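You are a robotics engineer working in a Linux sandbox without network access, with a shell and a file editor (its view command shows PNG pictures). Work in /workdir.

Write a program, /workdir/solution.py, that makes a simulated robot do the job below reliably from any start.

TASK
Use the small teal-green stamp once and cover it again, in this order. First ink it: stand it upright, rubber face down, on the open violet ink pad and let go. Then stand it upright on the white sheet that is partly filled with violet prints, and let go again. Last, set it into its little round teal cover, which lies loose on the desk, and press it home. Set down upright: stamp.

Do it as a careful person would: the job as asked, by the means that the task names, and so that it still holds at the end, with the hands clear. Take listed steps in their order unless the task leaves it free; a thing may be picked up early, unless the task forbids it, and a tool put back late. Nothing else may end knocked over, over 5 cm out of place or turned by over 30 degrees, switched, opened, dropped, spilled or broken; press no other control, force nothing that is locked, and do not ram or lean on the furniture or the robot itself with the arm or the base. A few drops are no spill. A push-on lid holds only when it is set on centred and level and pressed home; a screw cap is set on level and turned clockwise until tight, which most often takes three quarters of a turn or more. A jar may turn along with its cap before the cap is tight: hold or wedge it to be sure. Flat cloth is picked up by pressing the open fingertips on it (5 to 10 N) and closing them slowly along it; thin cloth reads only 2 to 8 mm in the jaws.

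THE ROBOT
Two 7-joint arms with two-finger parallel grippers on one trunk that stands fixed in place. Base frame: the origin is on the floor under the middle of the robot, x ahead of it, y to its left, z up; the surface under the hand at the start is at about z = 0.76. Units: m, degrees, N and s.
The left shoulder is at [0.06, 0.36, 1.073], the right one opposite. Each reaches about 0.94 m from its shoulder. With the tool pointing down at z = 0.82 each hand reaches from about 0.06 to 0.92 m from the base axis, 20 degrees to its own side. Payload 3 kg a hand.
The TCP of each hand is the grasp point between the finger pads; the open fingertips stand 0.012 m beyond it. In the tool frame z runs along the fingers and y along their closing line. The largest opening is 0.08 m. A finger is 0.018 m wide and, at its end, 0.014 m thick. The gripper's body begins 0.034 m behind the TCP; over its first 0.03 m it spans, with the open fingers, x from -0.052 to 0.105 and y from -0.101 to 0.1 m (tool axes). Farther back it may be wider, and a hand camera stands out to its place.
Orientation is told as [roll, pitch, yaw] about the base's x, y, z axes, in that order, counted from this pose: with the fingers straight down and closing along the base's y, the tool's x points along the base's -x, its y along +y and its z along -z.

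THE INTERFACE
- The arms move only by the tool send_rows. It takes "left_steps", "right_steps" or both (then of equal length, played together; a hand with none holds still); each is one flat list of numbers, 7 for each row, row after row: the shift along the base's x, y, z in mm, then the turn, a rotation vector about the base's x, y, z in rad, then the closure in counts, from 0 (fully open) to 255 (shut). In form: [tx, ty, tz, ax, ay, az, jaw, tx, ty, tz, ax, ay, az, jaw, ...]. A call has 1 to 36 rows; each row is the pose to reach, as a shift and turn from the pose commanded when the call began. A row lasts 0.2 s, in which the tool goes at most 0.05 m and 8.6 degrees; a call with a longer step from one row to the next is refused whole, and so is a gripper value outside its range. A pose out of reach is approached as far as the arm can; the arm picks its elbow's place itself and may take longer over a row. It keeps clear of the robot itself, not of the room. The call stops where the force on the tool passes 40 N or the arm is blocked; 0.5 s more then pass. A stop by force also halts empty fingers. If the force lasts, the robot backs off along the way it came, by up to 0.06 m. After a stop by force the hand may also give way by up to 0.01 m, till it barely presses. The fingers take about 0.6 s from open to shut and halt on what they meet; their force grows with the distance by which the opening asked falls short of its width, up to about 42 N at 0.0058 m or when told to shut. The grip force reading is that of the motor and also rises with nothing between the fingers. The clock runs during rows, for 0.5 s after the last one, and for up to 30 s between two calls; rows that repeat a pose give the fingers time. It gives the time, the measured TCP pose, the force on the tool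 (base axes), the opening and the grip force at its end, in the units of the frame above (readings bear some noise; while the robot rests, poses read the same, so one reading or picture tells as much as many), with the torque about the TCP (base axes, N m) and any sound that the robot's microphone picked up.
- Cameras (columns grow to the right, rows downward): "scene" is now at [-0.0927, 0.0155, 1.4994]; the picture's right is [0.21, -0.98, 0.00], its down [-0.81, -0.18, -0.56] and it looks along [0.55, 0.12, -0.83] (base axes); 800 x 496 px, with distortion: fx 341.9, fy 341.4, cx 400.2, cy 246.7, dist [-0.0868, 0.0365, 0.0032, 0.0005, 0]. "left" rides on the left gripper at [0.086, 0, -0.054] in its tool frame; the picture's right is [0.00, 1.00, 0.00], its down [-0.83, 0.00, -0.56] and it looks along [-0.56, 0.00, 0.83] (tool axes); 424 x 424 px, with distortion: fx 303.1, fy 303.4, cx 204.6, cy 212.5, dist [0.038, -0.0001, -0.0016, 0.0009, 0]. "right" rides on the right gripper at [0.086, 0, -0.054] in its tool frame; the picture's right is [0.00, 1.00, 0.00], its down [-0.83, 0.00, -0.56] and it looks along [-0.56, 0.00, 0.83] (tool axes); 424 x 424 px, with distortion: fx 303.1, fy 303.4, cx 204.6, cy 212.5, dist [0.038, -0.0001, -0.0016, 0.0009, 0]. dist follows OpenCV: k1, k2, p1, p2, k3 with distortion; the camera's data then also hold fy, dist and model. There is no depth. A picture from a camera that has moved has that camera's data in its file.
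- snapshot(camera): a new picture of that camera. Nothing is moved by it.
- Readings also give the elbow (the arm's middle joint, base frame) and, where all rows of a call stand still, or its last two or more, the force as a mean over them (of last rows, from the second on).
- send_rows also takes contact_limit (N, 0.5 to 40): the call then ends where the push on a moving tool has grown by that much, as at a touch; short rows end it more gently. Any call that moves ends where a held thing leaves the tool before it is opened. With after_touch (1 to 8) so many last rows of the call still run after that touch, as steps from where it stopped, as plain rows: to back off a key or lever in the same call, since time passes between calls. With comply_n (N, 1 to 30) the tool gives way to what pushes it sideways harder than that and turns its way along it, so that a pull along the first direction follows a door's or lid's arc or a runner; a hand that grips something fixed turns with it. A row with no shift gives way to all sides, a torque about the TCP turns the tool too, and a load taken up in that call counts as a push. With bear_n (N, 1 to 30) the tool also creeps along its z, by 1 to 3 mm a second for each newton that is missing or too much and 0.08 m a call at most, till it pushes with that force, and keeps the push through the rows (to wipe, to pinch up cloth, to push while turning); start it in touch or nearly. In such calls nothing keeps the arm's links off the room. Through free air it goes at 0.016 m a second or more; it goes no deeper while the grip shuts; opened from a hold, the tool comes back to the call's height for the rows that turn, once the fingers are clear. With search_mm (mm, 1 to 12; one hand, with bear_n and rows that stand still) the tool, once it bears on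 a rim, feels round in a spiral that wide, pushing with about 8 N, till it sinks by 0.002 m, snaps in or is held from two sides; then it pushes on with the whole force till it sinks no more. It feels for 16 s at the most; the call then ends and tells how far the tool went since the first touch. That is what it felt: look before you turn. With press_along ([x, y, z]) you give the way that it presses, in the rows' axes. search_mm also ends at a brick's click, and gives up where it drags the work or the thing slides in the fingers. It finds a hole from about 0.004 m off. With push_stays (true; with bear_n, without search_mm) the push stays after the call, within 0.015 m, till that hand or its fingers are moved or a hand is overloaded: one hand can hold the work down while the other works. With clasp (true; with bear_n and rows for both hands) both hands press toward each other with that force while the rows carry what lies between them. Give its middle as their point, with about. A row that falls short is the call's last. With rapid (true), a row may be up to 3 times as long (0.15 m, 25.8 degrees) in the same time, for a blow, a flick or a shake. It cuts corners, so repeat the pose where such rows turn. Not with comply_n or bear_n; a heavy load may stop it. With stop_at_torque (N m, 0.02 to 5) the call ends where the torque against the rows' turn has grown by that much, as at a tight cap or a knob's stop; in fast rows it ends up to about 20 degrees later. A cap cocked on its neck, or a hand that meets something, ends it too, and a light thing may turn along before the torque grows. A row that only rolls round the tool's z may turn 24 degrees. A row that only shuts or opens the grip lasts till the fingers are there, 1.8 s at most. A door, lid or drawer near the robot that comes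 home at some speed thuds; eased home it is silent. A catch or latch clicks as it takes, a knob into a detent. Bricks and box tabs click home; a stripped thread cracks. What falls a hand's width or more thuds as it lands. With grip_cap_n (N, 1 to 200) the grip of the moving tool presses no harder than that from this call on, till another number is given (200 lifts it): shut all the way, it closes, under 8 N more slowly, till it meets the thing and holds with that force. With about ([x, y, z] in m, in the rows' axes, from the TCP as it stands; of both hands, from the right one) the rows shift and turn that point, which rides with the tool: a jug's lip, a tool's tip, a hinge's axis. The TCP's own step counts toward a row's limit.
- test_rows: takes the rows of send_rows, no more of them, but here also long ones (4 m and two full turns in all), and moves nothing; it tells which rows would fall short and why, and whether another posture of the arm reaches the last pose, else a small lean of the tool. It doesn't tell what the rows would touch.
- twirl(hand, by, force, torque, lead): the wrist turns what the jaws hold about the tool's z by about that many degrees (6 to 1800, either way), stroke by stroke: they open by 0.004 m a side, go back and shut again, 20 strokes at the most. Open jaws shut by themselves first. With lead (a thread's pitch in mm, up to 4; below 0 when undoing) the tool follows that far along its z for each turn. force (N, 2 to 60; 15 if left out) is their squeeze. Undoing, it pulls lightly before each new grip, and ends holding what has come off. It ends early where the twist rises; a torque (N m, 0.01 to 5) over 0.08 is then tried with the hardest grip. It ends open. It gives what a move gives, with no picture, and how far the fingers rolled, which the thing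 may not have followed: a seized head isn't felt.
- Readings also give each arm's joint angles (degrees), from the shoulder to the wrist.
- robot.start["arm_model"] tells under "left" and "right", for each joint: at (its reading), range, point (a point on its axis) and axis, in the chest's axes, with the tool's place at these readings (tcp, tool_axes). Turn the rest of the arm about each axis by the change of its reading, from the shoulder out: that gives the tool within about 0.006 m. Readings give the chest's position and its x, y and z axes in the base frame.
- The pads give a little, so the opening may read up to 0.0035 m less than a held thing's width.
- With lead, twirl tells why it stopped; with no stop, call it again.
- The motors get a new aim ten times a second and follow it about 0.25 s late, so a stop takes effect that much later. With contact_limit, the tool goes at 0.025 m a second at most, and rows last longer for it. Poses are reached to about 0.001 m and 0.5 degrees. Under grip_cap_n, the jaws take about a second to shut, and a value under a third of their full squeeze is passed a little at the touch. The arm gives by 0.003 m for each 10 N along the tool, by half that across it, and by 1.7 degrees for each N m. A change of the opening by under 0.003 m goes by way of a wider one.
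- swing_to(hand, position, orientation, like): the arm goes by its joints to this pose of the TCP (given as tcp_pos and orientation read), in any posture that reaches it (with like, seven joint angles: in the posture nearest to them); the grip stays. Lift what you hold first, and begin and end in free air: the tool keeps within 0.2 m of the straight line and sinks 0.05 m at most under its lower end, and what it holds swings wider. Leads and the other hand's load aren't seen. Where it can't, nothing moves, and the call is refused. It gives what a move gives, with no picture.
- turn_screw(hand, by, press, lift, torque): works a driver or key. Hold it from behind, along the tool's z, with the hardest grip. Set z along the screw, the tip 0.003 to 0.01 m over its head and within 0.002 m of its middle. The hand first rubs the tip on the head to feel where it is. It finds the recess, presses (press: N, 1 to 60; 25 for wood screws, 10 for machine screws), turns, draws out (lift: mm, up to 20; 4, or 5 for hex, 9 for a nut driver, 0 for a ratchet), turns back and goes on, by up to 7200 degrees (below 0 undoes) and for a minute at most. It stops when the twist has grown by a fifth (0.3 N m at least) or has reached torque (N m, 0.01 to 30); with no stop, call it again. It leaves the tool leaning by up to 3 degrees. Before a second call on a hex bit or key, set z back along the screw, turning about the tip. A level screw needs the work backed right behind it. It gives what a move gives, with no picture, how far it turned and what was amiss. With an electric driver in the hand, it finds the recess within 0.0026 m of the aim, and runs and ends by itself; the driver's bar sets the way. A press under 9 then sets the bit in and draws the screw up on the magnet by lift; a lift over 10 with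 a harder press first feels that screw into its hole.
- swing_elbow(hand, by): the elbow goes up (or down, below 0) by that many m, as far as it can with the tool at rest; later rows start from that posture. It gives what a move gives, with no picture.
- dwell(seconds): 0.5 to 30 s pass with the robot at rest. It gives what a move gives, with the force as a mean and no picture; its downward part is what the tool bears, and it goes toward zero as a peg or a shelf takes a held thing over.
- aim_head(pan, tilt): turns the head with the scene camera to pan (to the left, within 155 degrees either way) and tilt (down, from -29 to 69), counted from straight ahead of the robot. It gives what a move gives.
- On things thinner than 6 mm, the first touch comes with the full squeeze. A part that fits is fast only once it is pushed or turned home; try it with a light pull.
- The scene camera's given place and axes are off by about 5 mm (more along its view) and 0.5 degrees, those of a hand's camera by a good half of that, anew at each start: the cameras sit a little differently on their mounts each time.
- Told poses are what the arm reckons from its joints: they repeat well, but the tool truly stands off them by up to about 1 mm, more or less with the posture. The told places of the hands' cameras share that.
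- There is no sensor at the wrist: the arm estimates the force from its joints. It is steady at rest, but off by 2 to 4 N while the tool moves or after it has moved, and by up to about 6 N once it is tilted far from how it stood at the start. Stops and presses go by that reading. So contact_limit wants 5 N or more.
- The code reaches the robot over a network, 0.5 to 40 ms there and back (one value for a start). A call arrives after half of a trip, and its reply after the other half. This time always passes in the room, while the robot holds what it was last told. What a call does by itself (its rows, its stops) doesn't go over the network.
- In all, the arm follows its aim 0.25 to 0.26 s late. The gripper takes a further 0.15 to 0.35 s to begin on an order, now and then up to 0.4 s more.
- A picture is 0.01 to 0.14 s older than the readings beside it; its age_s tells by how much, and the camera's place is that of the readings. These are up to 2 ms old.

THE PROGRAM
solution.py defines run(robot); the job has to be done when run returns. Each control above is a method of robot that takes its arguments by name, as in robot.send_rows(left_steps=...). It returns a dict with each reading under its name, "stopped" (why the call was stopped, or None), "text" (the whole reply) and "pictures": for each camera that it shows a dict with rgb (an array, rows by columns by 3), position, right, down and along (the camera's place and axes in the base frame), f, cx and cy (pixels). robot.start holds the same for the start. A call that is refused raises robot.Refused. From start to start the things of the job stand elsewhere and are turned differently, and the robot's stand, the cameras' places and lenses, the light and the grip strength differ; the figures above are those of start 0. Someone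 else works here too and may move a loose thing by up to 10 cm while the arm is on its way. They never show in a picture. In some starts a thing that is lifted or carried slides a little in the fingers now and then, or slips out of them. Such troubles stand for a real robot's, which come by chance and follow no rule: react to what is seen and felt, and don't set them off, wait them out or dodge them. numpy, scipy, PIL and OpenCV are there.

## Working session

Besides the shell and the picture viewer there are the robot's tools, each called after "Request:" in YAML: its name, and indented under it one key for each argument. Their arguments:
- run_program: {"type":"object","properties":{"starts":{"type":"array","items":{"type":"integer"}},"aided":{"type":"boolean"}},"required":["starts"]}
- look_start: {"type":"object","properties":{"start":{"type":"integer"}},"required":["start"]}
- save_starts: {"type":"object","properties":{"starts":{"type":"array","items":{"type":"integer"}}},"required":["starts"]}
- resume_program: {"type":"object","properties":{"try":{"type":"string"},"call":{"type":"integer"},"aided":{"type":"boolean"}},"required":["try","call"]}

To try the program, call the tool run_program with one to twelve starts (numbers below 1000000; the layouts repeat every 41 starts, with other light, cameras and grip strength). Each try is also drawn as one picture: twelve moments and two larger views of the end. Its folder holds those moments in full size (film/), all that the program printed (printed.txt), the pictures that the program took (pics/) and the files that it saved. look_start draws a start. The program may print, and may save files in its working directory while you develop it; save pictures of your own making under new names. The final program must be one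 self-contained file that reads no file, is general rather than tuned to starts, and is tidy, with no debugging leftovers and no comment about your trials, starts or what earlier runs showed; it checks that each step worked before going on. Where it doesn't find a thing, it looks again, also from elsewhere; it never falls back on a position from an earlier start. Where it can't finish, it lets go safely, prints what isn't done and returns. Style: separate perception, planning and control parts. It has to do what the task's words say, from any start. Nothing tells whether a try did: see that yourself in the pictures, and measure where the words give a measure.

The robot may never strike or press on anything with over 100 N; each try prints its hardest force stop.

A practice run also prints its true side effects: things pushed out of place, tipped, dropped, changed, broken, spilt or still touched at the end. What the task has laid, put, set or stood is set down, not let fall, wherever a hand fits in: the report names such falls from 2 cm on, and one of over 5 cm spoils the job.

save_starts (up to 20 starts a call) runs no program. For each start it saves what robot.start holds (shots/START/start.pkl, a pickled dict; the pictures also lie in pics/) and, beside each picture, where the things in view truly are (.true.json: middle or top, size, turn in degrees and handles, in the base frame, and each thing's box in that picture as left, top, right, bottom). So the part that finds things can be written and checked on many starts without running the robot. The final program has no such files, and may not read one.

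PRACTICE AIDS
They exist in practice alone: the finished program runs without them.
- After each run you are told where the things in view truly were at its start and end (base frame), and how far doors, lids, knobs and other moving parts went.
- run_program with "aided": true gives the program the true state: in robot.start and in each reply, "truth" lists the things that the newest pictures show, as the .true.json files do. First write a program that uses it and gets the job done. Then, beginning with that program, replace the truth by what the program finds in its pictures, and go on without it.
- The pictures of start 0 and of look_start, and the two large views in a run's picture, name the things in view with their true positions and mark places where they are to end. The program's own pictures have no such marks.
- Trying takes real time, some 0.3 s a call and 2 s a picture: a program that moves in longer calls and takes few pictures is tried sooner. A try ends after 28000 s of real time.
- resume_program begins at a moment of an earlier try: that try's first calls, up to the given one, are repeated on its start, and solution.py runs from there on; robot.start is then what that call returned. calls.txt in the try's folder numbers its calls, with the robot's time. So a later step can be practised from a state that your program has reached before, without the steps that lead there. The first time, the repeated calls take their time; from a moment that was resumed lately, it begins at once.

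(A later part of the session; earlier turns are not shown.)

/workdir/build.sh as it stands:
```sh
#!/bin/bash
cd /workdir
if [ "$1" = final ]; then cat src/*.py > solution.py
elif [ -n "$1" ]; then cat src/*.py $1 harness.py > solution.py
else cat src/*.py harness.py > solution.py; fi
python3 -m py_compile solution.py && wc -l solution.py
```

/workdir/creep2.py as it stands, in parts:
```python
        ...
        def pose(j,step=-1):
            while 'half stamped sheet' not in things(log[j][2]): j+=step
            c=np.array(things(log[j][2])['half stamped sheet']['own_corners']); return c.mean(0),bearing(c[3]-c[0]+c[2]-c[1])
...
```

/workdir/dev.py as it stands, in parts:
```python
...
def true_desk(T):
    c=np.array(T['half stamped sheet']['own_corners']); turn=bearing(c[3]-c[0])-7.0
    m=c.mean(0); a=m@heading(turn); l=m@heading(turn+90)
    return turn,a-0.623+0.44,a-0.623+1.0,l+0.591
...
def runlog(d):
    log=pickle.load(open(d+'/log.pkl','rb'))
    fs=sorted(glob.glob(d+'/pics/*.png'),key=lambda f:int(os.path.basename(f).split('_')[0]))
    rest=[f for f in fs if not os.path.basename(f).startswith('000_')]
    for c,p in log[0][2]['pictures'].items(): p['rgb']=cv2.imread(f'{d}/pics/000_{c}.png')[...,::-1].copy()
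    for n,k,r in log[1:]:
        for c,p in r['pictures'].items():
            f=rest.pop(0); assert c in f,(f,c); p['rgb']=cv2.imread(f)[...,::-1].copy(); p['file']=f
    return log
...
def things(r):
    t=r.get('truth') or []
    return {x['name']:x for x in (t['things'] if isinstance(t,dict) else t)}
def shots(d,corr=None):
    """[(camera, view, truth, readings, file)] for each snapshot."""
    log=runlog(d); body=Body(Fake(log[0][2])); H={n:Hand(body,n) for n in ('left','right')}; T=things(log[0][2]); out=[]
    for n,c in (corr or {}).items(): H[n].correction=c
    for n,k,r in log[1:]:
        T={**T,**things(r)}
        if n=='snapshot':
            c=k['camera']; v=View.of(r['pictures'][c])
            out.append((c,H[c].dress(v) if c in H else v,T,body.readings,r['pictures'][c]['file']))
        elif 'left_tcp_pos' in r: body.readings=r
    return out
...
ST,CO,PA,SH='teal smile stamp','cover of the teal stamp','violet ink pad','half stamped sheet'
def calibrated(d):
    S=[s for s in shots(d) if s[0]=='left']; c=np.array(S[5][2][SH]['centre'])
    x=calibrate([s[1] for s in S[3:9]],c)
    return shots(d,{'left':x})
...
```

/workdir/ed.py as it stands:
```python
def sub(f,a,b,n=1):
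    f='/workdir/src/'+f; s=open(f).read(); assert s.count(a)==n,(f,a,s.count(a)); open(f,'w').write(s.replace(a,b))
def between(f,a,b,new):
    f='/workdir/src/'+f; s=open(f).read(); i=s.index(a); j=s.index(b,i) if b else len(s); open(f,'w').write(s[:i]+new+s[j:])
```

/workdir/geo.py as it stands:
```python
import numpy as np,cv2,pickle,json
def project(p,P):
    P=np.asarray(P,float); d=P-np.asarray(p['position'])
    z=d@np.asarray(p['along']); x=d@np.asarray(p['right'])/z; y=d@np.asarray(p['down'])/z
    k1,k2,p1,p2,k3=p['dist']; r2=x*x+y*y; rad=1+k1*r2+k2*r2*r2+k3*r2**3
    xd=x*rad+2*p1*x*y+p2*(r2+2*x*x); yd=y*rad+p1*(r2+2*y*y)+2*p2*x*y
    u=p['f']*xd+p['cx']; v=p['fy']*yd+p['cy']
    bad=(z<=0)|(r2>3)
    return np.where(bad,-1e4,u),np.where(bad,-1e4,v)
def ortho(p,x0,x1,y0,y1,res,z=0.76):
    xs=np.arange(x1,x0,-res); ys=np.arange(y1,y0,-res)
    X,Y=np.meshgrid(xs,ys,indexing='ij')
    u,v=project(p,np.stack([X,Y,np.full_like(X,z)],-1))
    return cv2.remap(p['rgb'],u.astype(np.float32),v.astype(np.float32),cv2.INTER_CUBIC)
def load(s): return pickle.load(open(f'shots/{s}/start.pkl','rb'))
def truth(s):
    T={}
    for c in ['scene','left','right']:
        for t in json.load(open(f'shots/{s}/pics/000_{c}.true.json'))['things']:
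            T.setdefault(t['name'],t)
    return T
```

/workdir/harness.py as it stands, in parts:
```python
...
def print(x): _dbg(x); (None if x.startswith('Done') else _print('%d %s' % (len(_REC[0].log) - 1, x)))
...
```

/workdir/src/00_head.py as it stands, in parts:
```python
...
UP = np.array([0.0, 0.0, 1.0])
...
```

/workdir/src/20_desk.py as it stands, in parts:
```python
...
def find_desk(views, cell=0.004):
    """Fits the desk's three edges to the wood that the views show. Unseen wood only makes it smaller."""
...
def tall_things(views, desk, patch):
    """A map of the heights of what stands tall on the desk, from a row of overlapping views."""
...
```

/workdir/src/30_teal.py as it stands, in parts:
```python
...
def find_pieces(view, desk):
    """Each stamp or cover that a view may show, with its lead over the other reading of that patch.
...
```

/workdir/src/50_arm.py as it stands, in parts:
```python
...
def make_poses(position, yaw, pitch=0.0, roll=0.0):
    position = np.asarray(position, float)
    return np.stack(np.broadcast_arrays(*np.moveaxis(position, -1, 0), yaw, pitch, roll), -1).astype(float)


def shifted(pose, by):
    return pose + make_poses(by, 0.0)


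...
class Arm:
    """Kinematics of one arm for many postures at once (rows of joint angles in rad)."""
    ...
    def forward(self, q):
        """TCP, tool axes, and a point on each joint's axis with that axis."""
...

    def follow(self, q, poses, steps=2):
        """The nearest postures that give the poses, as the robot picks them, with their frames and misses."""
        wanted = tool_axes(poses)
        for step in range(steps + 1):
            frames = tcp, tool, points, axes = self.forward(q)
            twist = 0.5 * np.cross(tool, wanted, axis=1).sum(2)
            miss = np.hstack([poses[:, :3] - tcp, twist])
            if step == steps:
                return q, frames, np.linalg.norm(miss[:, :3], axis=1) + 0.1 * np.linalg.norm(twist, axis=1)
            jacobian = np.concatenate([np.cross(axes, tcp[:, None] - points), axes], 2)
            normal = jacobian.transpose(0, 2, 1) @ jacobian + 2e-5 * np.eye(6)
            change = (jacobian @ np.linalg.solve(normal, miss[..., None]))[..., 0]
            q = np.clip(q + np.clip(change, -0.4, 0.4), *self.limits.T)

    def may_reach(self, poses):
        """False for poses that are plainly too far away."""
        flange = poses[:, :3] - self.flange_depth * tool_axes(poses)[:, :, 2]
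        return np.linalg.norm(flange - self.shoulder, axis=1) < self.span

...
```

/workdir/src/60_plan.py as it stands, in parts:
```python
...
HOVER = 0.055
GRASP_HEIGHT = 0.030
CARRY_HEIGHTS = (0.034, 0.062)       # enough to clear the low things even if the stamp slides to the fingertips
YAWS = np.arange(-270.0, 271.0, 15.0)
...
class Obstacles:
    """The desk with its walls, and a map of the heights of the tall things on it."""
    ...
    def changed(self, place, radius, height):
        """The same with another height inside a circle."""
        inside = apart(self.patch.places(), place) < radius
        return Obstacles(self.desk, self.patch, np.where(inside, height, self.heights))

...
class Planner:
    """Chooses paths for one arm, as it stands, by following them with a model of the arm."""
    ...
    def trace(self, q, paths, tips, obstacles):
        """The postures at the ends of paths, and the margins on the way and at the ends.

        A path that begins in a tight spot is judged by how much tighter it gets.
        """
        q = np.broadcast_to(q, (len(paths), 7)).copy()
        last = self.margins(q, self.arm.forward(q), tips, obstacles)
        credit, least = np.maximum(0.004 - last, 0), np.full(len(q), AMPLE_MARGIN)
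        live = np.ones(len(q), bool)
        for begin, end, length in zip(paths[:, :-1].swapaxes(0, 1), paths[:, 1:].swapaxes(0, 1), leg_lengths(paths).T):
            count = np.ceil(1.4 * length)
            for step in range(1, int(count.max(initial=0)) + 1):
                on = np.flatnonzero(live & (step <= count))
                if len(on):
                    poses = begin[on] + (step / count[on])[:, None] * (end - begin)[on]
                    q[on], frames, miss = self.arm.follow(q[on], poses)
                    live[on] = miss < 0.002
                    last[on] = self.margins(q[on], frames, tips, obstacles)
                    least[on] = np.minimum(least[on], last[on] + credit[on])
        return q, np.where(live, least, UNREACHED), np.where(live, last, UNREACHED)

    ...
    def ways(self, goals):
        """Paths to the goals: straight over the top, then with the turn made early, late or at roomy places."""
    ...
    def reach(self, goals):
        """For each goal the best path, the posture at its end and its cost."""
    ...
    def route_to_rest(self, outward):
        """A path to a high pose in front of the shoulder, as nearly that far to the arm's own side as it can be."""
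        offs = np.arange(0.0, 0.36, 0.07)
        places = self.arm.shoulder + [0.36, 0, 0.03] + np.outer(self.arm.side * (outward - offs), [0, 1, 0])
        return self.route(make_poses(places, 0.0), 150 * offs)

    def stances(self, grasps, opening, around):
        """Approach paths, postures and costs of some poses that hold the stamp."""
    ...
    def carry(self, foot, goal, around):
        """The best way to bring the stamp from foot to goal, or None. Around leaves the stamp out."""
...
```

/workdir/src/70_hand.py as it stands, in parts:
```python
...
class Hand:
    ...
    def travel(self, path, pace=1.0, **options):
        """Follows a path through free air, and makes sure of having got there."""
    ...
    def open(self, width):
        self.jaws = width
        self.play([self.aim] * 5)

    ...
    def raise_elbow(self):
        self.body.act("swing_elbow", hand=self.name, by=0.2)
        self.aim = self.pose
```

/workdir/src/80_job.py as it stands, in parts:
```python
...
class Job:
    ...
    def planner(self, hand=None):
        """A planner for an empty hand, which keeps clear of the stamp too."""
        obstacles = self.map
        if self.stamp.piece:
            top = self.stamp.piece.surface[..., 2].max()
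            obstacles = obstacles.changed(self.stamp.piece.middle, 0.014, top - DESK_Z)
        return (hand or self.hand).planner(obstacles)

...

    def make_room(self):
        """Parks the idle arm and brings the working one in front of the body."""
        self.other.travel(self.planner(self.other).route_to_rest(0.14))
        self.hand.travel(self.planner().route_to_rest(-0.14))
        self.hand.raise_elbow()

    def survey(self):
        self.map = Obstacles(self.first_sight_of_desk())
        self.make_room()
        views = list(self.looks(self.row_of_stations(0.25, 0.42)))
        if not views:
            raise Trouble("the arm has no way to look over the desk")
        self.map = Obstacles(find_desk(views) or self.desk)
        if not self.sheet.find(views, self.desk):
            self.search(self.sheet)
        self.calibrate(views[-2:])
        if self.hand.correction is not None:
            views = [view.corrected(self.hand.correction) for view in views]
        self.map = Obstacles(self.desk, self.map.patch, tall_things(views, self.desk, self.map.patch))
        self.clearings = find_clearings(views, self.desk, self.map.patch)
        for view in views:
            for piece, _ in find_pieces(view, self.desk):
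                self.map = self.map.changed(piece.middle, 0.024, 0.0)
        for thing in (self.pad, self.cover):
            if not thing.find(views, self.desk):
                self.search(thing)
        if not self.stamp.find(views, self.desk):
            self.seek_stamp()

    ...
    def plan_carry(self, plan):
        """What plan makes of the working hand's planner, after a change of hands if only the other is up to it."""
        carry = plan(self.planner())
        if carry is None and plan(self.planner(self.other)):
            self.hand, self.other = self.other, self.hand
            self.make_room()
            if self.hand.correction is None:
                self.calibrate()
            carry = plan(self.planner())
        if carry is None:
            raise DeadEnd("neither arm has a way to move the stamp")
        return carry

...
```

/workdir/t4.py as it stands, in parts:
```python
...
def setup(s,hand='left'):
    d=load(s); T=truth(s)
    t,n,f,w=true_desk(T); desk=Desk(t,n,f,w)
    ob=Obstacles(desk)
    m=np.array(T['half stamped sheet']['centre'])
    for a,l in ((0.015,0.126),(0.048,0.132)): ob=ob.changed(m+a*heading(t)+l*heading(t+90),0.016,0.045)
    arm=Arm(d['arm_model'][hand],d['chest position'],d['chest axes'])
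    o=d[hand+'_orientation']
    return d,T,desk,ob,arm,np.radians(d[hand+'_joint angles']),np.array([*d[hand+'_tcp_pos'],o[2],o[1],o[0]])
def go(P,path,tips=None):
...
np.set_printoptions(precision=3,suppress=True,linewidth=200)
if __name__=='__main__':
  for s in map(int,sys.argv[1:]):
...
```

```bash
cd /workdir && cat > t33.py <<'E'
import sys
from dev import *
def state(d,call,hand='left'):
    S=[s for s in calibrated('runs/'+d) if s[0]=='left'][:5]; views=[s[1] for s in S]
    desk=find_desk(views); patch=Obstacles(desk).patch; ob=Obstacles(desk,patch,tall_things(views,desk,patch))
    for view in views:
        for piece,_ in find_pieces(view,desk): ob=ob.changed(piece.middle,0.024,0.0)
    log=pickle.load(open('runs/'+d+'/log.pkl','rb')); r=log[call][2]; st=log[0][2]; T={}
    for x in log[:call+1]: T.update(things(x[2]))
    arm=Arm(st['arm_model'][hand],st['chest position'],st['chest axes']); o=r[hand+'_orientation']
    return desk,ob,T,Planner(arm,np.radians(r[hand+'_joint angles']),np.array([*r[hand+'_tcp_pos'],o[2],o[1],o[0]]),0.08,ob)
if __name__=='__main__':
    desk,ob,T,P=state('030_start52',20)
    print(desk,true_desk(T)); foot=np.array(T[ST]['centre'])-0.02*UP
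    print(P.route_to_rest(0.14),P.route_to_rest(-0.14))
    goals=make_poses(P.arm.shoulder+[0.36,0,0.03]+np.outer(0.14-np.arange(0,.36,.07),[0,1,0]),0.0)
    for w in P.ways(goals): print(P.trace(P.joints,w,P.fingers,ob)[1])
    print(P.arm.follow(P.joints[None],P.pose[None])[2],P.arm.follow(P.joints[None],P.pose[None],0)[2])
    print(P.carry(foot,np.array(T[PA]['centre'])+0.006*UP,ob))
E
python3 t33.py
```

```text
Desk(turn=0.0, near=np.float64(0.496), far=np.float64(1.048), wall=np.float64(0.39599999999999996)) (np.float64(-0.042374851224349364), np.float64(0.49064126059562746), np.float64(1.0506412605956275), np.float64(0.400248159843387))
None None
[-9. -9. -9. -9. -9. -9.]
[-9. -9. -9. -9. -9. -9.]
[-9. -9. -9. -9. -9. -9.]
[-9. -9. -9. -9. -9. -9.]
[-9. -9. -9. -9. -9. -9.]
[-9. -9. -9. -9. -9. -9.]
[-9. -9. -9. -9. -9. -9.]
[-9. -9. -9. -9. -9. -9.]
[0.] [0.001]
None
```

```bash
cd /workdir && cat > t34.py <<'E'
from t33 import *
desk,ob,T,P=state('030_start52',20)
arm=P.arm; print(np.degrees(arm.limits).T)
for j in (10,15,20,22,25,27,30,35,40):
    q=P.joints.copy(); q[3]=np.radians(j); pts=arm.forward(q[None])[2][0]; print(j,round(np.linalg.norm(pts[5]-pts[1]),4),end='; ')
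print()
goal=make_poses(arm.shoulder+[0.36,-0.14,0.03],0.0)
for steps in (2,3,4,8):
    q=P.joints[None]; out=[]
    for p in np.linspace(P.pose,goal,20)[1:6]:
        q,f,m=arm.follow(q,p[None],steps); out.append((round(1000*m[0],1),round(np.degrees(q[0,3]))))
    print(steps,out)
E
python3 t34.py | sed 's/np.float64//g'
```

```text
[[-164.  -99. -164.   22. -164.  -33. -209.]
 [ 164.   99.  164.  174.  164.  179.  119.]]
10 0.7117; 15 0.7156; 20 0.7181; 22 0.7187; 25 0.7192; 27 0.7193; 30 0.719; 35 0.7175; 40 0.7146; 
2 [((32.3), 70), ((0.0), 68), ((0.0), 77), ((0.0), 84), ((0.0), 91)]
3 [((4.4), 58), ((0.0), 68), ((0.0), 77), ((0.0), 84), ((0.0), 91)]
4 [((0.2), 56), ((0.0), 68), ((0.0), 77), ((0.0), 84), ((0.0), 91)]
8 [((0.0), 56), ((0.0), 68), ((0.0), 77), ((0.0), 84), ((0.0), 91)]
```

```bash
cd /workdir && python3 - <<'E'
from ed import *
sub('60_plan.py',"q[on], frames, miss = self.arm.follow(q[on], poses)","q[on], frames, miss = self.arm.follow(q[on], poses, 6 if step == 1 else 2)")
sub('50_arm.py',"def follow(self, q, poses, steps=2):","def follow(self, q, poses, steps):")
f='80_job.py'
between(f,"    def make_room(","    def survey(",'''    def work_with(self, hand, idle):
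        """Parks the idle arm and brings the working one in front of the body."""
        idle.travel(self.planner(idle).route_to_rest(0.14))
        self.hand, self.other = hand, idle
        hand.travel(self.planner().route_to_rest(-0.14))
        hand.raise_elbow()

''')
sub(f,'''            self.hand, self.other = self.other, self.hand
            self.make_room()
''','''            self.work_with(self.other, self.hand)
''')
sub(f,"        self.make_room()\n","        self.work_with(self.hand, self.other)\n")
E
python3 t33.py | cut -c1-200 | tail -22; cat > t34.py <<'E'
from t33 import *
desk,ob,T,P=state('030_start45',176)
print(desk,true_desk(T),P.pose,np.degrees(P.joints))
goal=np.array([0.982,0.121,0.762])
for pitch in (-25,-32,32,44,50,56):
    g=make_poses(goal+GRASP_HEIGHT*UP,YAWS,pitch); hv=shifted(g,HOVER*UP); paths,q,cost=P.reach(hv)
    print(pitch,'may',YAWS[P.arm.may_reach(g)],'hover',YAWS[np.isfinite(cost)],'stance',YAWS[np.isfinite(P.stances(g,0.05,ob)[2])])
E
python3 t34.py | sed 's/np.float64//g'
```

```text
Desk(turn=0.0, near=np.float64(0.496), far=np.float64(1.048), wall=np.float64(0.39599999999999996)) (np.float64(-0.042374851224349364), np.float64(0.49064126059562746), np.float64(1.0506412605956275),
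[[ 0.662 -0.173  0.921  6.4    0.3    0.2  ]
 [ 0.662 -0.173  0.921  6.4    0.3    0.2  ]
 [ 0.662 -0.173  0.921  6.4    0.3    0.2  ]
 [ 0.42   0.29   1.103  0.     0.     0.   ]
 [ 0.42   0.29   1.103  0.     0.     0.   ]
 [ 0.42   0.29   1.103  0.     0.     0.   ]] [[ 0.662 -0.173  0.921  6.4    0.3    0.2  ]
 [ 0.662 -0.173  0.921  6.4    0.3    0.2  ]
 [ 0.662 -0.173  0.921  6.4    0.3    0.2  ]
 [ 0.42   0.22   1.103  0.     0.     0.   ]
 [ 0.42   0.22   1.103  0.     0.     0.   ]
 [ 0.42   0.22   1.103  0.     0.     0.   ]]
[-0.035 -0.017  0.004  0.031  0.04   0.04 ]
[-0.035 -0.018  0.003  0.031  0.033  0.033]
[-0.033 -0.013  0.011  0.031  0.04   0.04 ]
[-9. -9. -9. -9. -9. -9.]
[-0.022 -0.007  0.009  0.031  0.04   0.04 ]
[-0.022 -0.007  0.009  0.031  0.04   0.04 ]
[-0.021 -0.005  0.009  0.031  0.04   0.04 ]
[0.011 0.011 0.017 0.031 0.04  0.04 ]
Desk(turn=-0.25, near=(0.5548602468666943), far=(1.0903140941816993), wall=(0.45122458423360146)) ((-1.4044199823844146), (0.5443118508238216), (1.1043118508238217), (0.4647879892750804)) [ 0.786  0.037  0.923  7.7    1.9   -0.1  ] [ 28.2  63.6 -11.   40.2  11.1  78.5  28.4]
-25 may [] hover [] stance []
-32 may [] hover [] stance []
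32 may [] hover [] stance []
44 may [] hover [] stance []
50 may [] hover [] stance []
56 may [-210. -195. -180.  150.  165.  180.] hover [] stance []Traceback (most recent call last):
  File "/workdir/t33.py", line 18, in <module>
    print(P.arm.follow(P.joints[None],P.pose[None])[2],P.arm.follow(P.joints[None],P.pose[None],0)[2])
          ~~~~~~~~~~~~^^^^^^^^^^^^^^^^^^^^^^^^^^^^^
TypeError: Arm.follow() missing 1 required positional argument: 'steps'
```

```bash
cd /workdir && sed -i 's/^CARRY_HEIGHTS = (0.034, 0.062)/CARRY_HEIGHTS = (0.023, 0.062)/' src/60_plan.py && ./build.sh
```

```text
1950 solution.py
```

Request:
run_program:
  starts: [52,41,47,24,38,22,53,54,55,56,57,58]
  aided: true

```text
start 52: the program ran to its end; ended at 275 s after 146 calls; force stops 0; side effects: none; picture: runs/031_start52/film.png
truly, at the start (base frame, m): teal smile stamp middle [0.612, 0.335, 0.78], turned 21.0 degrees; violet ink pad middle [0.574, 0.009, 0.766], turned 118.0 degrees; half stamped sheet middle [0.673, -0.191, 0.76], its own corners [[0.513, -0.105, 0.76], [0.539, -0.314, 0.76], [0.834, -0.277, 0.76], [0.808, -0.069, 0.761]], 100% lying open; cover of the teal stamp middle [0.825, 0.033, 0.763], turned 26.0 degrees; pink wink stamp middle [0.688, -0.065, 0.782], turned -50.0 degrees; cover of the pink stamp middle [0.688, -0.065, 0.763], turned -50.0 degrees; cream heart stamp middle [0.721, -0.059, 0.782], turned -100.0 degrees; lid of the violet ink pad middle [0.75, 0.2, 0.766], turned -90.0 degrees
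truly, at the end (base frame, m): teal smile stamp middle [0.825, 0.033, 0.782], turned -12.0 degrees; violet ink pad middle [0.621, -0.004, 0.766], turned 117.0 degrees; half stamped sheet middle [0.678, -0.195, 0.76], its own corners [[0.512, -0.121, 0.76], [0.552, -0.327, 0.76], [0.844, -0.27, 0.76], [0.803, -0.064, 0.761]], 100% lying open; cover of the teal stamp middle [0.825, 0.033, 0.763], turned 26.0 degrees; lid of the red ink pad middle [0.59, -0.73, 0.77], turned -86.0 degrees; red ink pad middle [0.59, -0.728, 0.766], turned -86.0 degrees
30 On the way to the violet ink pad: the left arm was stopped in row 4 (left hand): the held thing left the tool; the commanded pose is now the measured one.
68 On the way to the printed sheet: the left arm was stopped in row 13 (left hand): the held thing left the tool; the commanded pose is now the measured one.
83 On the way to the printed sheet: the left arm was stopped in row 16 (left hand): the held thing left the tool; the commanded pose is now the measured one.
86 On the way to the printed sheet: the stamp is not where it was.
118 On the way to the teal cover: the left arm was stopped in row 7 (left hand): the held thing left the tool; the commanded pose is now the measured one.
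146 calls, pictures 43, cpu 17

start 41: the program ran to its end; ended at 228 s after 122 calls; force stops 0; side effects: teal stamp tipped; picture: runs/031_start41/film.png
truly, at the start (base frame, m): teal smile stamp middle [0.795, 0.075, 0.78], turned -137.0 degrees; violet ink pad middle [0.493, 0.129, 0.766], turned -41.0 degrees; half stamped sheet middle [0.623, -0.191, 0.76], its own corners [[0.463, -0.105, 0.76], [0.489, -0.314, 0.76], [0.784, -0.277, 0.76], [0.758, -0.069, 0.761]], 100% lying open; cover of the teal stamp middle [0.561, 0.018, 0.763], turned 39.0 degrees; lid of the violet ink pad middle [0.7, 0.2, 0.766], turned -90.0 degrees; pink wink stamp middle [0.638, -0.065, 0.782], turned -50.0 degrees; cream heart stamp middle [0.671, -0.059, 0.782], turned -100.0 degrees; cover of the pink stamp middle [0.638, -0.065, 0.763], turned -50.0 degrees; cover of the cream stamp middle [0.671, -0.059, 0.763], turned -100.0 degrees
truly, at the end (base frame, m): teal smile stamp middle [0.682, 0.085, 0.77], turned -148.0 degrees; violet ink pad middle [0.493, 0.129, 0.766], turned -41.0 degrees; half stamped sheet middle [0.623, -0.191, 0.76], its own corners [[0.463, -0.105, 0.76], [0.489, -0.314, 0.76], [0.784, -0.277, 0.76], [0.758, -0.069, 0.761]], 100% lying open; cover of the teal stamp middle [0.561, 0.018, 0.763], turned 39.0 degrees; lid of the red ink pad middle [0.54, -0.73, 0.77], turned -86.0 degrees; red ink pad middle [0.54, -0.728, 0.766], turned -86.0 degrees; lid of the violet ink pad middle [0.7, 0.2, 0.766], turned -90.0 degrees
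23 On the way to the violet ink pad: the stamp is not where it was.
36 On the way to the violet ink pad: the left arm was stopped in row 12 (left hand): the held thing left the tool; the commanded pose is now the measured one.
45 On the way to the violet ink pad: the left arm was stopped in row 15 (left hand): the arm was blocked (forearm on something outside); the commanded pose is now the measured one.
52 On the way to the violet ink pad: the left arm was stopped in row 15 (left hand): the arm was blocked; the commanded pose is now the measured one.
59 On the way to the violet ink pad: the left arm was stopped in row 15 (left hand): the arm was blocked (forearm on something outside); the commanded pose is now the measured one.
72 On the way to the violet ink pad: the left arm was stopped in row 2 (left hand): the arm was blocked (forearm on something outside); the commanded pose is now the measured one.
75 On the way to the violet ink pad: the left arm was stopped in row 2 (left hand): the arm was blocked; the commanded pose is now the measured one.
86 On the way to the violet ink pad: the hand met something on its way down to the stamp.
96 On the way to the violet ink pad: the left arm was stopped in row 3 (left hand): the arm was blocked (forearm on something outside); the commanded pose is now the measured one.
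104 On the way to the violet ink pad: the left arm was stopped in row 16 (left hand): the arm was blocked (forearm on something outside); the commanded pose is now the measured one.
112 On the way to the violet ink pad: the left arm was stopped in row 16 (left hand): the arm was blocked (forearm on something outside); the commanded pose is now the measured one.
120 On the way to the violet ink pad: the left arm was stopped in row 16 (left hand): the arm was blocked; the commanded pose is now the measured one.
120 Gave up: too many attempts failed. Not done: ink the stamp, stamp the sheet, cover the stamp.
122 calls, pictures 36, cpu 14

start 47: the program ran to its end; ended at 151 s after 87 calls; force stops 0; side effects: none; picture: runs/031_start47/film.png
truly, at the start (base frame, m): teal smile stamp middle [0.611, 0.116, 0.78], turned -67.0 degrees; violet ink pad middle [0.527, 0.05, 0.766], turned -29.0 degrees; half stamped sheet middle [0.623, -0.141, 0.76], its own corners [[0.463, -0.055, 0.76], [0.489, -0.264, 0.76], [0.784, -0.227, 0.76], [0.758, -0.019, 0.761]], 100% lying open; cover of the teal stamp middle [0.584, 0.265, 0.763], turned 173.0 degrees; lid of the violet ink pad middle [0.7, 0.25, 0.766], turned -90.0 degrees; pink wink stamp middle [0.638, -0.015, 0.782], turned -50.0 degrees; cream heart stamp middle [0.671, -0.009, 0.782], turned -100.0 degrees; cover of the pink stamp middle [0.638, -0.015, 0.763], turned -50.0 degrees; cover of the cream stamp middle [0.671, -0.009, 0.763], turned -100.0 degrees
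truly, at the end (base frame, m): teal smile stamp middle [0.583, 0.264, 0.782], turned -57.0 degrees; violet ink pad middle [0.527, 0.05, 0.766], turned -29.0 degrees; half stamped sheet middle [0.615, -0.137, 0.76], its own corners [[0.458, -0.045, 0.76], [0.475, -0.254, 0.76], [0.771, -0.23, 0.76], [0.754, -0.021, 0.761]], 100% lying open; cover of the teal stamp middle [0.583, 0.264, 0.763], turned 173.0 degrees; lid of the red ink pad middle [0.54, -0.68, 0.77], turned -86.0 degrees; red ink pad middle [0.54, -0.678, 0.766], turned -86.0 degrees; lid of the violet ink pad middle [0.7, 0.25, 0.766], turned -90.0 degrees
23 On the way to the violet ink pad: the stamp is not where it was.
87 calls, pictures 28, cpu 12

start 24: the program ran to its end; ended at 276 s after 144 calls; force stops 0; side effects: none; picture: runs/031_start24/film.png
truly, at the start (base frame, m): teal smile stamp middle [0.752, 0.138, 0.78], turned -133.0 degrees; violet ink pad middle [0.577, 0.149, 0.766], turned -32.0 degrees; half stamped sheet middle [0.673, -0.191, 0.76], its own corners [[0.513, -0.105, 0.76], [0.539, -0.314, 0.76], [0.834, -0.277, 0.76], [0.808, -0.069, 0.761]], 100% lying open; cover of the teal stamp middle [0.773, 0.069, 0.763], turned 170.0 degrees; pink wink stamp middle [0.688, -0.065, 0.782], turned -50.0 degrees; cream heart stamp middle [0.721, -0.059, 0.782], turned -100.0 degrees; cover of the pink stamp middle [0.688, -0.065, 0.763], turned -50.0 degrees; cover of the cream stamp middle [0.721, -0.059, 0.763], turned -100.0 degrees; lid of the violet ink pad middle [0.75, 0.2, 0.766], turned -90.0 degrees
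truly, at the end (base frame, m): teal smile stamp middle [0.772, 0.069, 0.782], turned 87.0 degrees; violet ink pad middle [0.578, 0.149, 0.766], turned -32.0 degrees; half stamped sheet middle [0.673, -0.19, 0.76], its own corners [[0.512, -0.105, 0.76], [0.54, -0.313, 0.76], [0.834, -0.275, 0.76], [0.807, -0.066, 0.761]], 100% lying open; cover of the teal stamp middle [0.772, 0.069, 0.763], turned 170.0 degrees; lid of the red ink pad middle [0.59, -0.73, 0.77], turned -86.0 degrees; red ink pad middle [0.59, -0.728, 0.766], turned -86.0 degrees
46 On the way to the printed sheet: the left arm was stopped in row 15 (left hand): the held thing left the tool; the commanded pose is now the measured one.
62 On the way to the printed sheet: the left arm was stopped in row 11 (left hand): the held thing left the tool; the commanded pose is now the measured one.
109 On the way to the teal cover: the left arm was stopped in row 20 (left hand): the held thing left the tool; the commanded pose is now the measured one.
118 On the way to the teal cover: the stamp is not where it was.
144 calls, pictures 42, cpu 15

start 38: the program ran to its end; ended at 256 s after 128 calls; force stops 0; side effects: none; picture: runs/031_start38/film.png
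truly, at the start (base frame, m): teal smile stamp middle [0.588, 0.221, 0.78], turned 78.0 degrees; violet ink pad middle [0.567, 0.091, 0.766], turned 152.0 degrees; half stamped sheet middle [0.673, -0.091, 0.76], its own corners [[0.513, -0.005, 0.76], [0.539, -0.214, 0.76], [0.834, -0.177, 0.76], [0.808, 0.031, 0.761]], 100% lying open; cover of the teal stamp middle [0.713, 0.136, 0.763], turned -97.0 degrees; pink wink stamp middle [0.688, 0.035, 0.782], turned -50.0 degrees; lid of the violet ink pad middle [0.75, 0.3, 0.766], turned -90.0 degrees; cream heart stamp middle [0.721, 0.041, 0.782], turned -100.0 degrees; lid of the red ink pad middle [0.59, -0.63, 0.77], turned -86.0 degrees; red ink pad middle [0.59, -0.628, 0.766], turned -86.0 degrees
truly, at the end (base frame, m): teal smile stamp middle [0.712, 0.144, 0.782], turned 129.0 degrees; violet ink pad middle [0.567, 0.091, 0.766], turned 152.0 degrees; half stamped sheet middle [0.675, -0.092, 0.76], its own corners [[0.515, -0.007, 0.76], [0.542, -0.215, 0.76], [0.836, -0.177, 0.76], [0.809, 0.032, 0.761]], 100% lying open; cover of the teal stamp middle [0.712, 0.144, 0.763], turned -98.0 degrees; lid of the red ink pad middle [0.59, -0.63, 0.77], turned -86.0 degrees; red ink pad middle [0.59, -0.628, 0.766], turned -86.0 degrees; lid of the green ink pad middle [0.585, -0.75, 0.77], turned -93.0 degrees
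65 On the way to the teal cover: the left arm was stopped in row 9 (left hand): the held thing left the tool; the commanded pose is now the measured one.
68 On the way to the teal cover: the stamp is not where it was.
88 On the way to the teal cover: the fingers missed the stamp.
128 calls, pictures 38, cpu 14

start 22: the program ran to its end; ended at 312 s after 159 calls; force stops 0; side effects: none; picture: runs/031_start22/film.png
truly, at the start (base frame, m): teal smile stamp middle [0.58, 0.115, 0.78], turned 78.0 degrees; violet ink pad middle [0.489, 0.245, 0.766], turned 47.0 degrees; half stamped sheet middle [0.623, -0.141, 0.76], its own corners [[0.463, -0.055, 0.76], [0.489, -0.264, 0.76], [0.784, -0.227, 0.76], [0.758, -0.019, 0.761]], 100% lying open; cover of the teal stamp middle [0.704, 0.045, 0.763], turned 150.0 degrees; lid of the violet ink pad middle [0.7, 0.25, 0.766], turned -90.0 degrees; pink wink stamp middle [0.638, -0.015, 0.782], turned -50.0 degrees; cream heart stamp middle [0.671, -0.009, 0.782], turned -100.0 degrees; cover of the pink stamp middle [0.638, -0.015, 0.763], turned -50.0 degrees; cover of the cream stamp middle [0.671, -0.009, 0.763], turned -100.0 degrees
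truly, at the end (base frame, m): teal smile stamp middle [0.703, 0.045, 0.782], turned 109.0 degrees; violet ink pad middle [0.49, 0.245, 0.766], turned 47.0 degrees; half stamped sheet middle [0.622, -0.14, 0.76], its own corners [[0.463, -0.052, 0.76], [0.486, -0.261, 0.76], [0.781, -0.228, 0.76], [0.758, -0.019, 0.761]], 100% lying open; cover of the teal stamp middle [0.703, 0.045, 0.763], turned 150.0 degrees; lid of the red ink pad middle [0.54, -0.68, 0.77], turned -86.0 degrees; red ink pad middle [0.54, -0.678, 0.766], turned -86.0 degrees; lid of the violet ink pad middle [0.7, 0.25, 0.766], turned -90.0 degrees
23 On the way to the violet ink pad: the stamp is not where it was.
36 On the way to the violet ink pad: the left arm was stopped in row 10 (left hand): the held thing left the tool; the commanded pose is now the measured one.
65 On the way to the violet ink pad: the left arm was stopped in row 9 (left hand): the held thing left the tool; the commanded pose is now the measured one.
129 On the way to the teal cover: the left arm was stopped in row 19 (left hand): the held thing left the tool; the commanded pose is now the measured one.
159 calls, pictures 46, cpu 16

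start 53: the program ran to its end; ended at 143 s after 77 calls; force stops 0; side effects: none; picture: runs/031_start53/film.png
truly, at the start (base frame, m): teal smile stamp middle [0.595, 0.288, 0.78], turned 89.0 degrees; violet ink pad middle [0.703, 0.156, 0.766], turned 85.0 degrees; half stamped sheet middle [0.623, -0.141, 0.76], its own corners [[0.463, -0.055, 0.76], [0.489, -0.264, 0.76], [0.784, -0.227, 0.76], [0.758, -0.019, 0.761]], 100% lying open; cover of the teal stamp middle [0.56, 0.228, 0.763], turned -86.0 degrees; pink wink stamp middle [0.638, -0.015, 0.782], turned -50.0 degrees; cover of the pink stamp middle [0.638, -0.015, 0.763], turned -50.0 degrees; cream heart stamp middle [0.671, -0.009, 0.782], turned -100.0 degrees; lid of the violet ink pad middle [0.7, 0.25, 0.766], turned -90.0 degrees
truly, at the end (base frame, m): teal smile stamp middle [0.56, 0.228, 0.782], turned 89.0 degrees; violet ink pad middle [0.703, 0.155, 0.766], turned 85.0 degrees; half stamped sheet middle [0.623, -0.142, 0.76], its own corners [[0.463, -0.056, 0.76], [0.488, -0.264, 0.76], [0.783, -0.228, 0.76], [0.757, -0.02, 0.761]], 100% lying open; cover of the teal stamp middle [0.56, 0.228, 0.763], turned -86.0 degrees; lid of the red ink pad middle [0.54, -0.68, 0.77], turned -86.0 degrees; red ink pad middle [0.54, -0.678, 0.766], turned -86.0 degrees; lid of the violet ink pad middle [0.7, 0.25, 0.766], turned -90.0 degrees
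77 calls, pictures 24, cpu 11

start 54: the program ran to its end; ended at 143 s after 79 calls; force stops 0; side effects: none; picture: runs/031_start54/film.png
truly, at the start (base frame, m): teal smile stamp middle [0.552, 0.303, 0.78], turned 54.0 degrees; violet ink pad middle [0.532, 0.035, 0.766], turned 75.0 degrees; half stamped sheet middle [0.623, -0.141, 0.76], its own corners [[0.463, -0.055, 0.76], [0.489, -0.264, 0.76], [0.784, -0.227, 0.76], [0.758, -0.019, 0.761]], 100% lying open; cover of the teal stamp middle [0.879, 0.15, 0.763], turned 162.0 degrees; lid of the violet ink pad middle [0.7, 0.25, 0.766], turned -90.0 degrees; pink wink stamp middle [0.638, -0.015, 0.782], turned -50.0 degrees; cream heart stamp middle [0.671, -0.009, 0.782], turned -100.0 degrees; cover of the pink stamp middle [0.638, -0.015, 0.763], turned -50.0 degrees; cover of the cream stamp middle [0.671, -0.009, 0.763], turned -100.0 degrees
truly, at the end (base frame, m): teal smile stamp middle [0.879, 0.15, 0.782], turned 35.0 degrees; violet ink pad middle [0.532, 0.036, 0.766], turned 75.0 degrees; half stamped sheet middle [0.622, -0.141, 0.76], its own corners [[0.462, -0.054, 0.76], [0.487, -0.263, 0.76], [0.781, -0.228, 0.76], [0.757, -0.019, 0.761]], 100% lying open; cover of the teal stamp middle [0.879, 0.15, 0.763], turned 162.0 degrees; lid of the red ink pad middle [0.54, -0.68, 0.77], turned -86.0 degrees; red ink pad middle [0.54, -0.678, 0.766], turned -86.0 degrees; lid of the violet ink pad middle [0.7, 0.25, 0.766], turned -90.0 degrees
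79 calls, pictures 24, cpu 11

start 55: the program ran to its end; ended at 159 s after 86 calls; force stops 0; side effects: none; picture: runs/031_start55/film.png
truly, at the start (base frame, m): teal smile stamp middle [0.66, 0.29, 0.78], turned -26.0 degrees; violet ink pad middle [0.546, 0.146, 0.766], turned -133.0 degrees; half stamped sheet middle [0.673, -0.141, 0.76], its own corners [[0.513, -0.055, 0.76], [0.539, -0.264, 0.76], [0.834, -0.227, 0.76], [0.808, -0.019, 0.761]], 100% lying open; cover of the teal stamp middle [0.889, 0.222, 0.763], turned -163.0 degrees; pink wink stamp middle [0.688, -0.015, 0.782], turned -50.0 degrees; cover of the pink stamp middle [0.688, -0.015, 0.763], turned -50.0 degrees; cream heart stamp middle [0.721, -0.009, 0.782], turned -100.0 degrees; cover of the cream stamp middle [0.721, -0.009, 0.763], turned -100.0 degrees
truly, at the end (base frame, m): teal smile stamp middle [0.889, 0.222, 0.782], turned -92.0 degrees; violet ink pad middle [0.546, 0.146, 0.766], turned -133.0 degrees; half stamped sheet middle [0.682, -0.151, 0.76], its own corners [[0.515, -0.079, 0.76], [0.558, -0.284, 0.76], [0.849, -0.222, 0.76], [0.805, -0.017, 0.761]], 100% lying open; cover of the teal stamp middle [0.889, 0.222, 0.763], turned -163.0 degrees; lid of the red ink pad middle [0.59, -0.68, 0.77], turned -86.0 degrees; red ink pad middle [0.59, -0.678, 0.766], turned -86.0 degrees
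23 On the way to the violet ink pad: the stamp is not where it was.
86 calls, pictures 27, cpu 14

start 56: the program ran to its end; ended at 143 s after 78 calls; force stops 0; side effects: none; picture: runs/031_start56/film.png
truly, at the start (base frame, m): teal smile stamp middle [0.835, 0.232, 0.78], turned 11.0 degrees; violet ink pad middle [0.522, 0.245, 0.766], turned 168.0 degrees; half stamped sheet middle [0.673, -0.091, 0.76], its own corners [[0.513, -0.005, 0.76], [0.539, -0.214, 0.76], [0.834, -0.177, 0.76], [0.808, 0.031, 0.761]], 100% lying open; cover of the teal stamp middle [0.576, 0.06, 0.763], turned 33.0 degrees; pink wink stamp middle [0.688, 0.035, 0.782], turned -50.0 degrees; cover of the pink stamp middle [0.688, 0.035, 0.763], turned -50.0 degrees; lid of the violet ink pad middle [0.75, 0.3, 0.766], turned -90.0 degrees; cream heart stamp middle [0.721, 0.041, 0.782], turned -100.0 degrees; cover of the cream stamp middle [0.721, 0.041, 0.763], turned -100.0 degrees
truly, at the end (base frame, m): teal smile stamp middle [0.576, 0.06, 0.782], turned 11.0 degrees; violet ink pad middle [0.522, 0.246, 0.766], turned 169.0 degrees; half stamped sheet middle [0.677, -0.093, 0.76], its own corners [[0.514, -0.013, 0.76], [0.547, -0.22, 0.76], [0.84, -0.173, 0.76], [0.807, 0.034, 0.761]], 100% lying open; cover of the teal stamp middle [0.576, 0.06, 0.763], turned 33.0 degrees; lid of the red ink pad middle [0.59, -0.63, 0.77], turned -86.0 degrees; red ink pad middle [0.59, -0.628, 0.766], turned -86.0 degrees; lid of the green ink pad middle [0.585, -0.75, 0.77], turned -93.0 degrees
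78 calls, pictures 24, cpu 11

start 57: the program ran to its end; ended at 152 s after 81 calls; force stops 0; side effects: none; picture: runs/031_start57/film.png
truly, at the start (base frame, m): teal smile stamp middle [0.813, 0.143, 0.78], turned 16.0 degrees; violet ink pad middle [0.57, 0.291, 0.766], turned -37.0 degrees; half stamped sheet middle [0.623, -0.141, 0.76], its own corners [[0.463, -0.055, 0.76], [0.489, -0.264, 0.76], [0.784, -0.227, 0.76], [0.758, -0.019, 0.761]], 100% lying open; cover of the teal stamp middle [0.82, -0.071, 0.763], turned 112.0 degrees; pink wink stamp middle [0.638, -0.015, 0.782], turned -50.0 degrees; cream heart stamp middle [0.671, -0.009, 0.782], turned -100.0 degrees; cover of the pink stamp middle [0.638, -0.015, 0.763], turned -50.0 degrees; cover of the cream stamp middle [0.671, -0.009, 0.763], turned -100.0 degrees; lid of the violet ink pad middle [0.7, 0.25, 0.766], turned -90.0 degrees
truly, at the end (base frame, m): teal smile stamp middle [0.82, -0.071, 0.782], turned 30.0 degrees; violet ink pad middle [0.57, 0.291, 0.766], turned -37.0 degrees; half stamped sheet middle [0.624, -0.147, 0.76], its own corners [[0.463, -0.062, 0.76], [0.49, -0.271, 0.76], [0.785, -0.232, 0.76], [0.757, -0.023, 0.761]], 100% lying open; cover of the teal stamp middle [0.82, -0.071, 0.763], turned 112.0 degrees; lid of the red ink pad middle [0.54, -0.68, 0.77], turned -86.0 degrees; red ink pad middle [0.54, -0.678, 0.766], turned -86.0 degrees; lid of the violet ink pad middle [0.7, 0.25, 0.766], turned -90.0 degrees
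81 calls, pictures 25, cpu 11

start 58: the program ran to its end; ended at 141 s after 78 calls; force stops 0; side effects: none; picture: runs/031_start58/film.png
truly, at the start (base frame, m): teal smile stamp middle [0.591, 0.332, 0.78], turned -90.0 degrees; violet ink pad middle [0.489, 0.193, 0.766], turned 52.0 degrees; half stamped sheet middle [0.623, -0.141, 0.76], its own corners [[0.463, -0.055, 0.76], [0.489, -0.264, 0.76], [0.784, -0.227, 0.76], [0.758, -0.019, 0.761]], 100% lying open; cover of the teal stamp middle [0.59, 0.173, 0.763], turned -72.0 degrees; pink wink stamp middle [0.638, -0.015, 0.782], turned -50.0 degrees; cover of the pink stamp middle [0.638, -0.015, 0.763], turned -50.0 degrees; cream heart stamp middle [0.671, -0.009, 0.782], turned -100.0 degrees; cover of the cream stamp middle [0.671, -0.009, 0.763], turned -100.0 degrees; lid of the violet ink pad middle [0.7, 0.25, 0.766], turned -90.0 degrees
truly, at the end (base frame, m): teal smile stamp middle [0.59, 0.173, 0.782], turned -124.0 degrees; violet ink pad middle [0.49, 0.193, 0.766], turned 52.0 degrees; half stamped sheet middle [0.627, -0.144, 0.76], its own corners [[0.464, -0.063, 0.76], [0.496, -0.27, 0.76], [0.789, -0.225, 0.76], [0.757, -0.018, 0.761]], 100% lying open; cover of the teal stamp middle [0.59, 0.173, 0.763], turned -72.0 degrees; lid of the red ink pad middle [0.54, -0.68, 0.77], turned -86.0 degrees; red ink pad middle [0.54, -0.678, 0.766], turned -86.0 degrees; lid of the violet ink pad middle [0.7, 0.25, 0.766], turned -90.0 degrees
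78 calls, pictures 24, cpu 11
```

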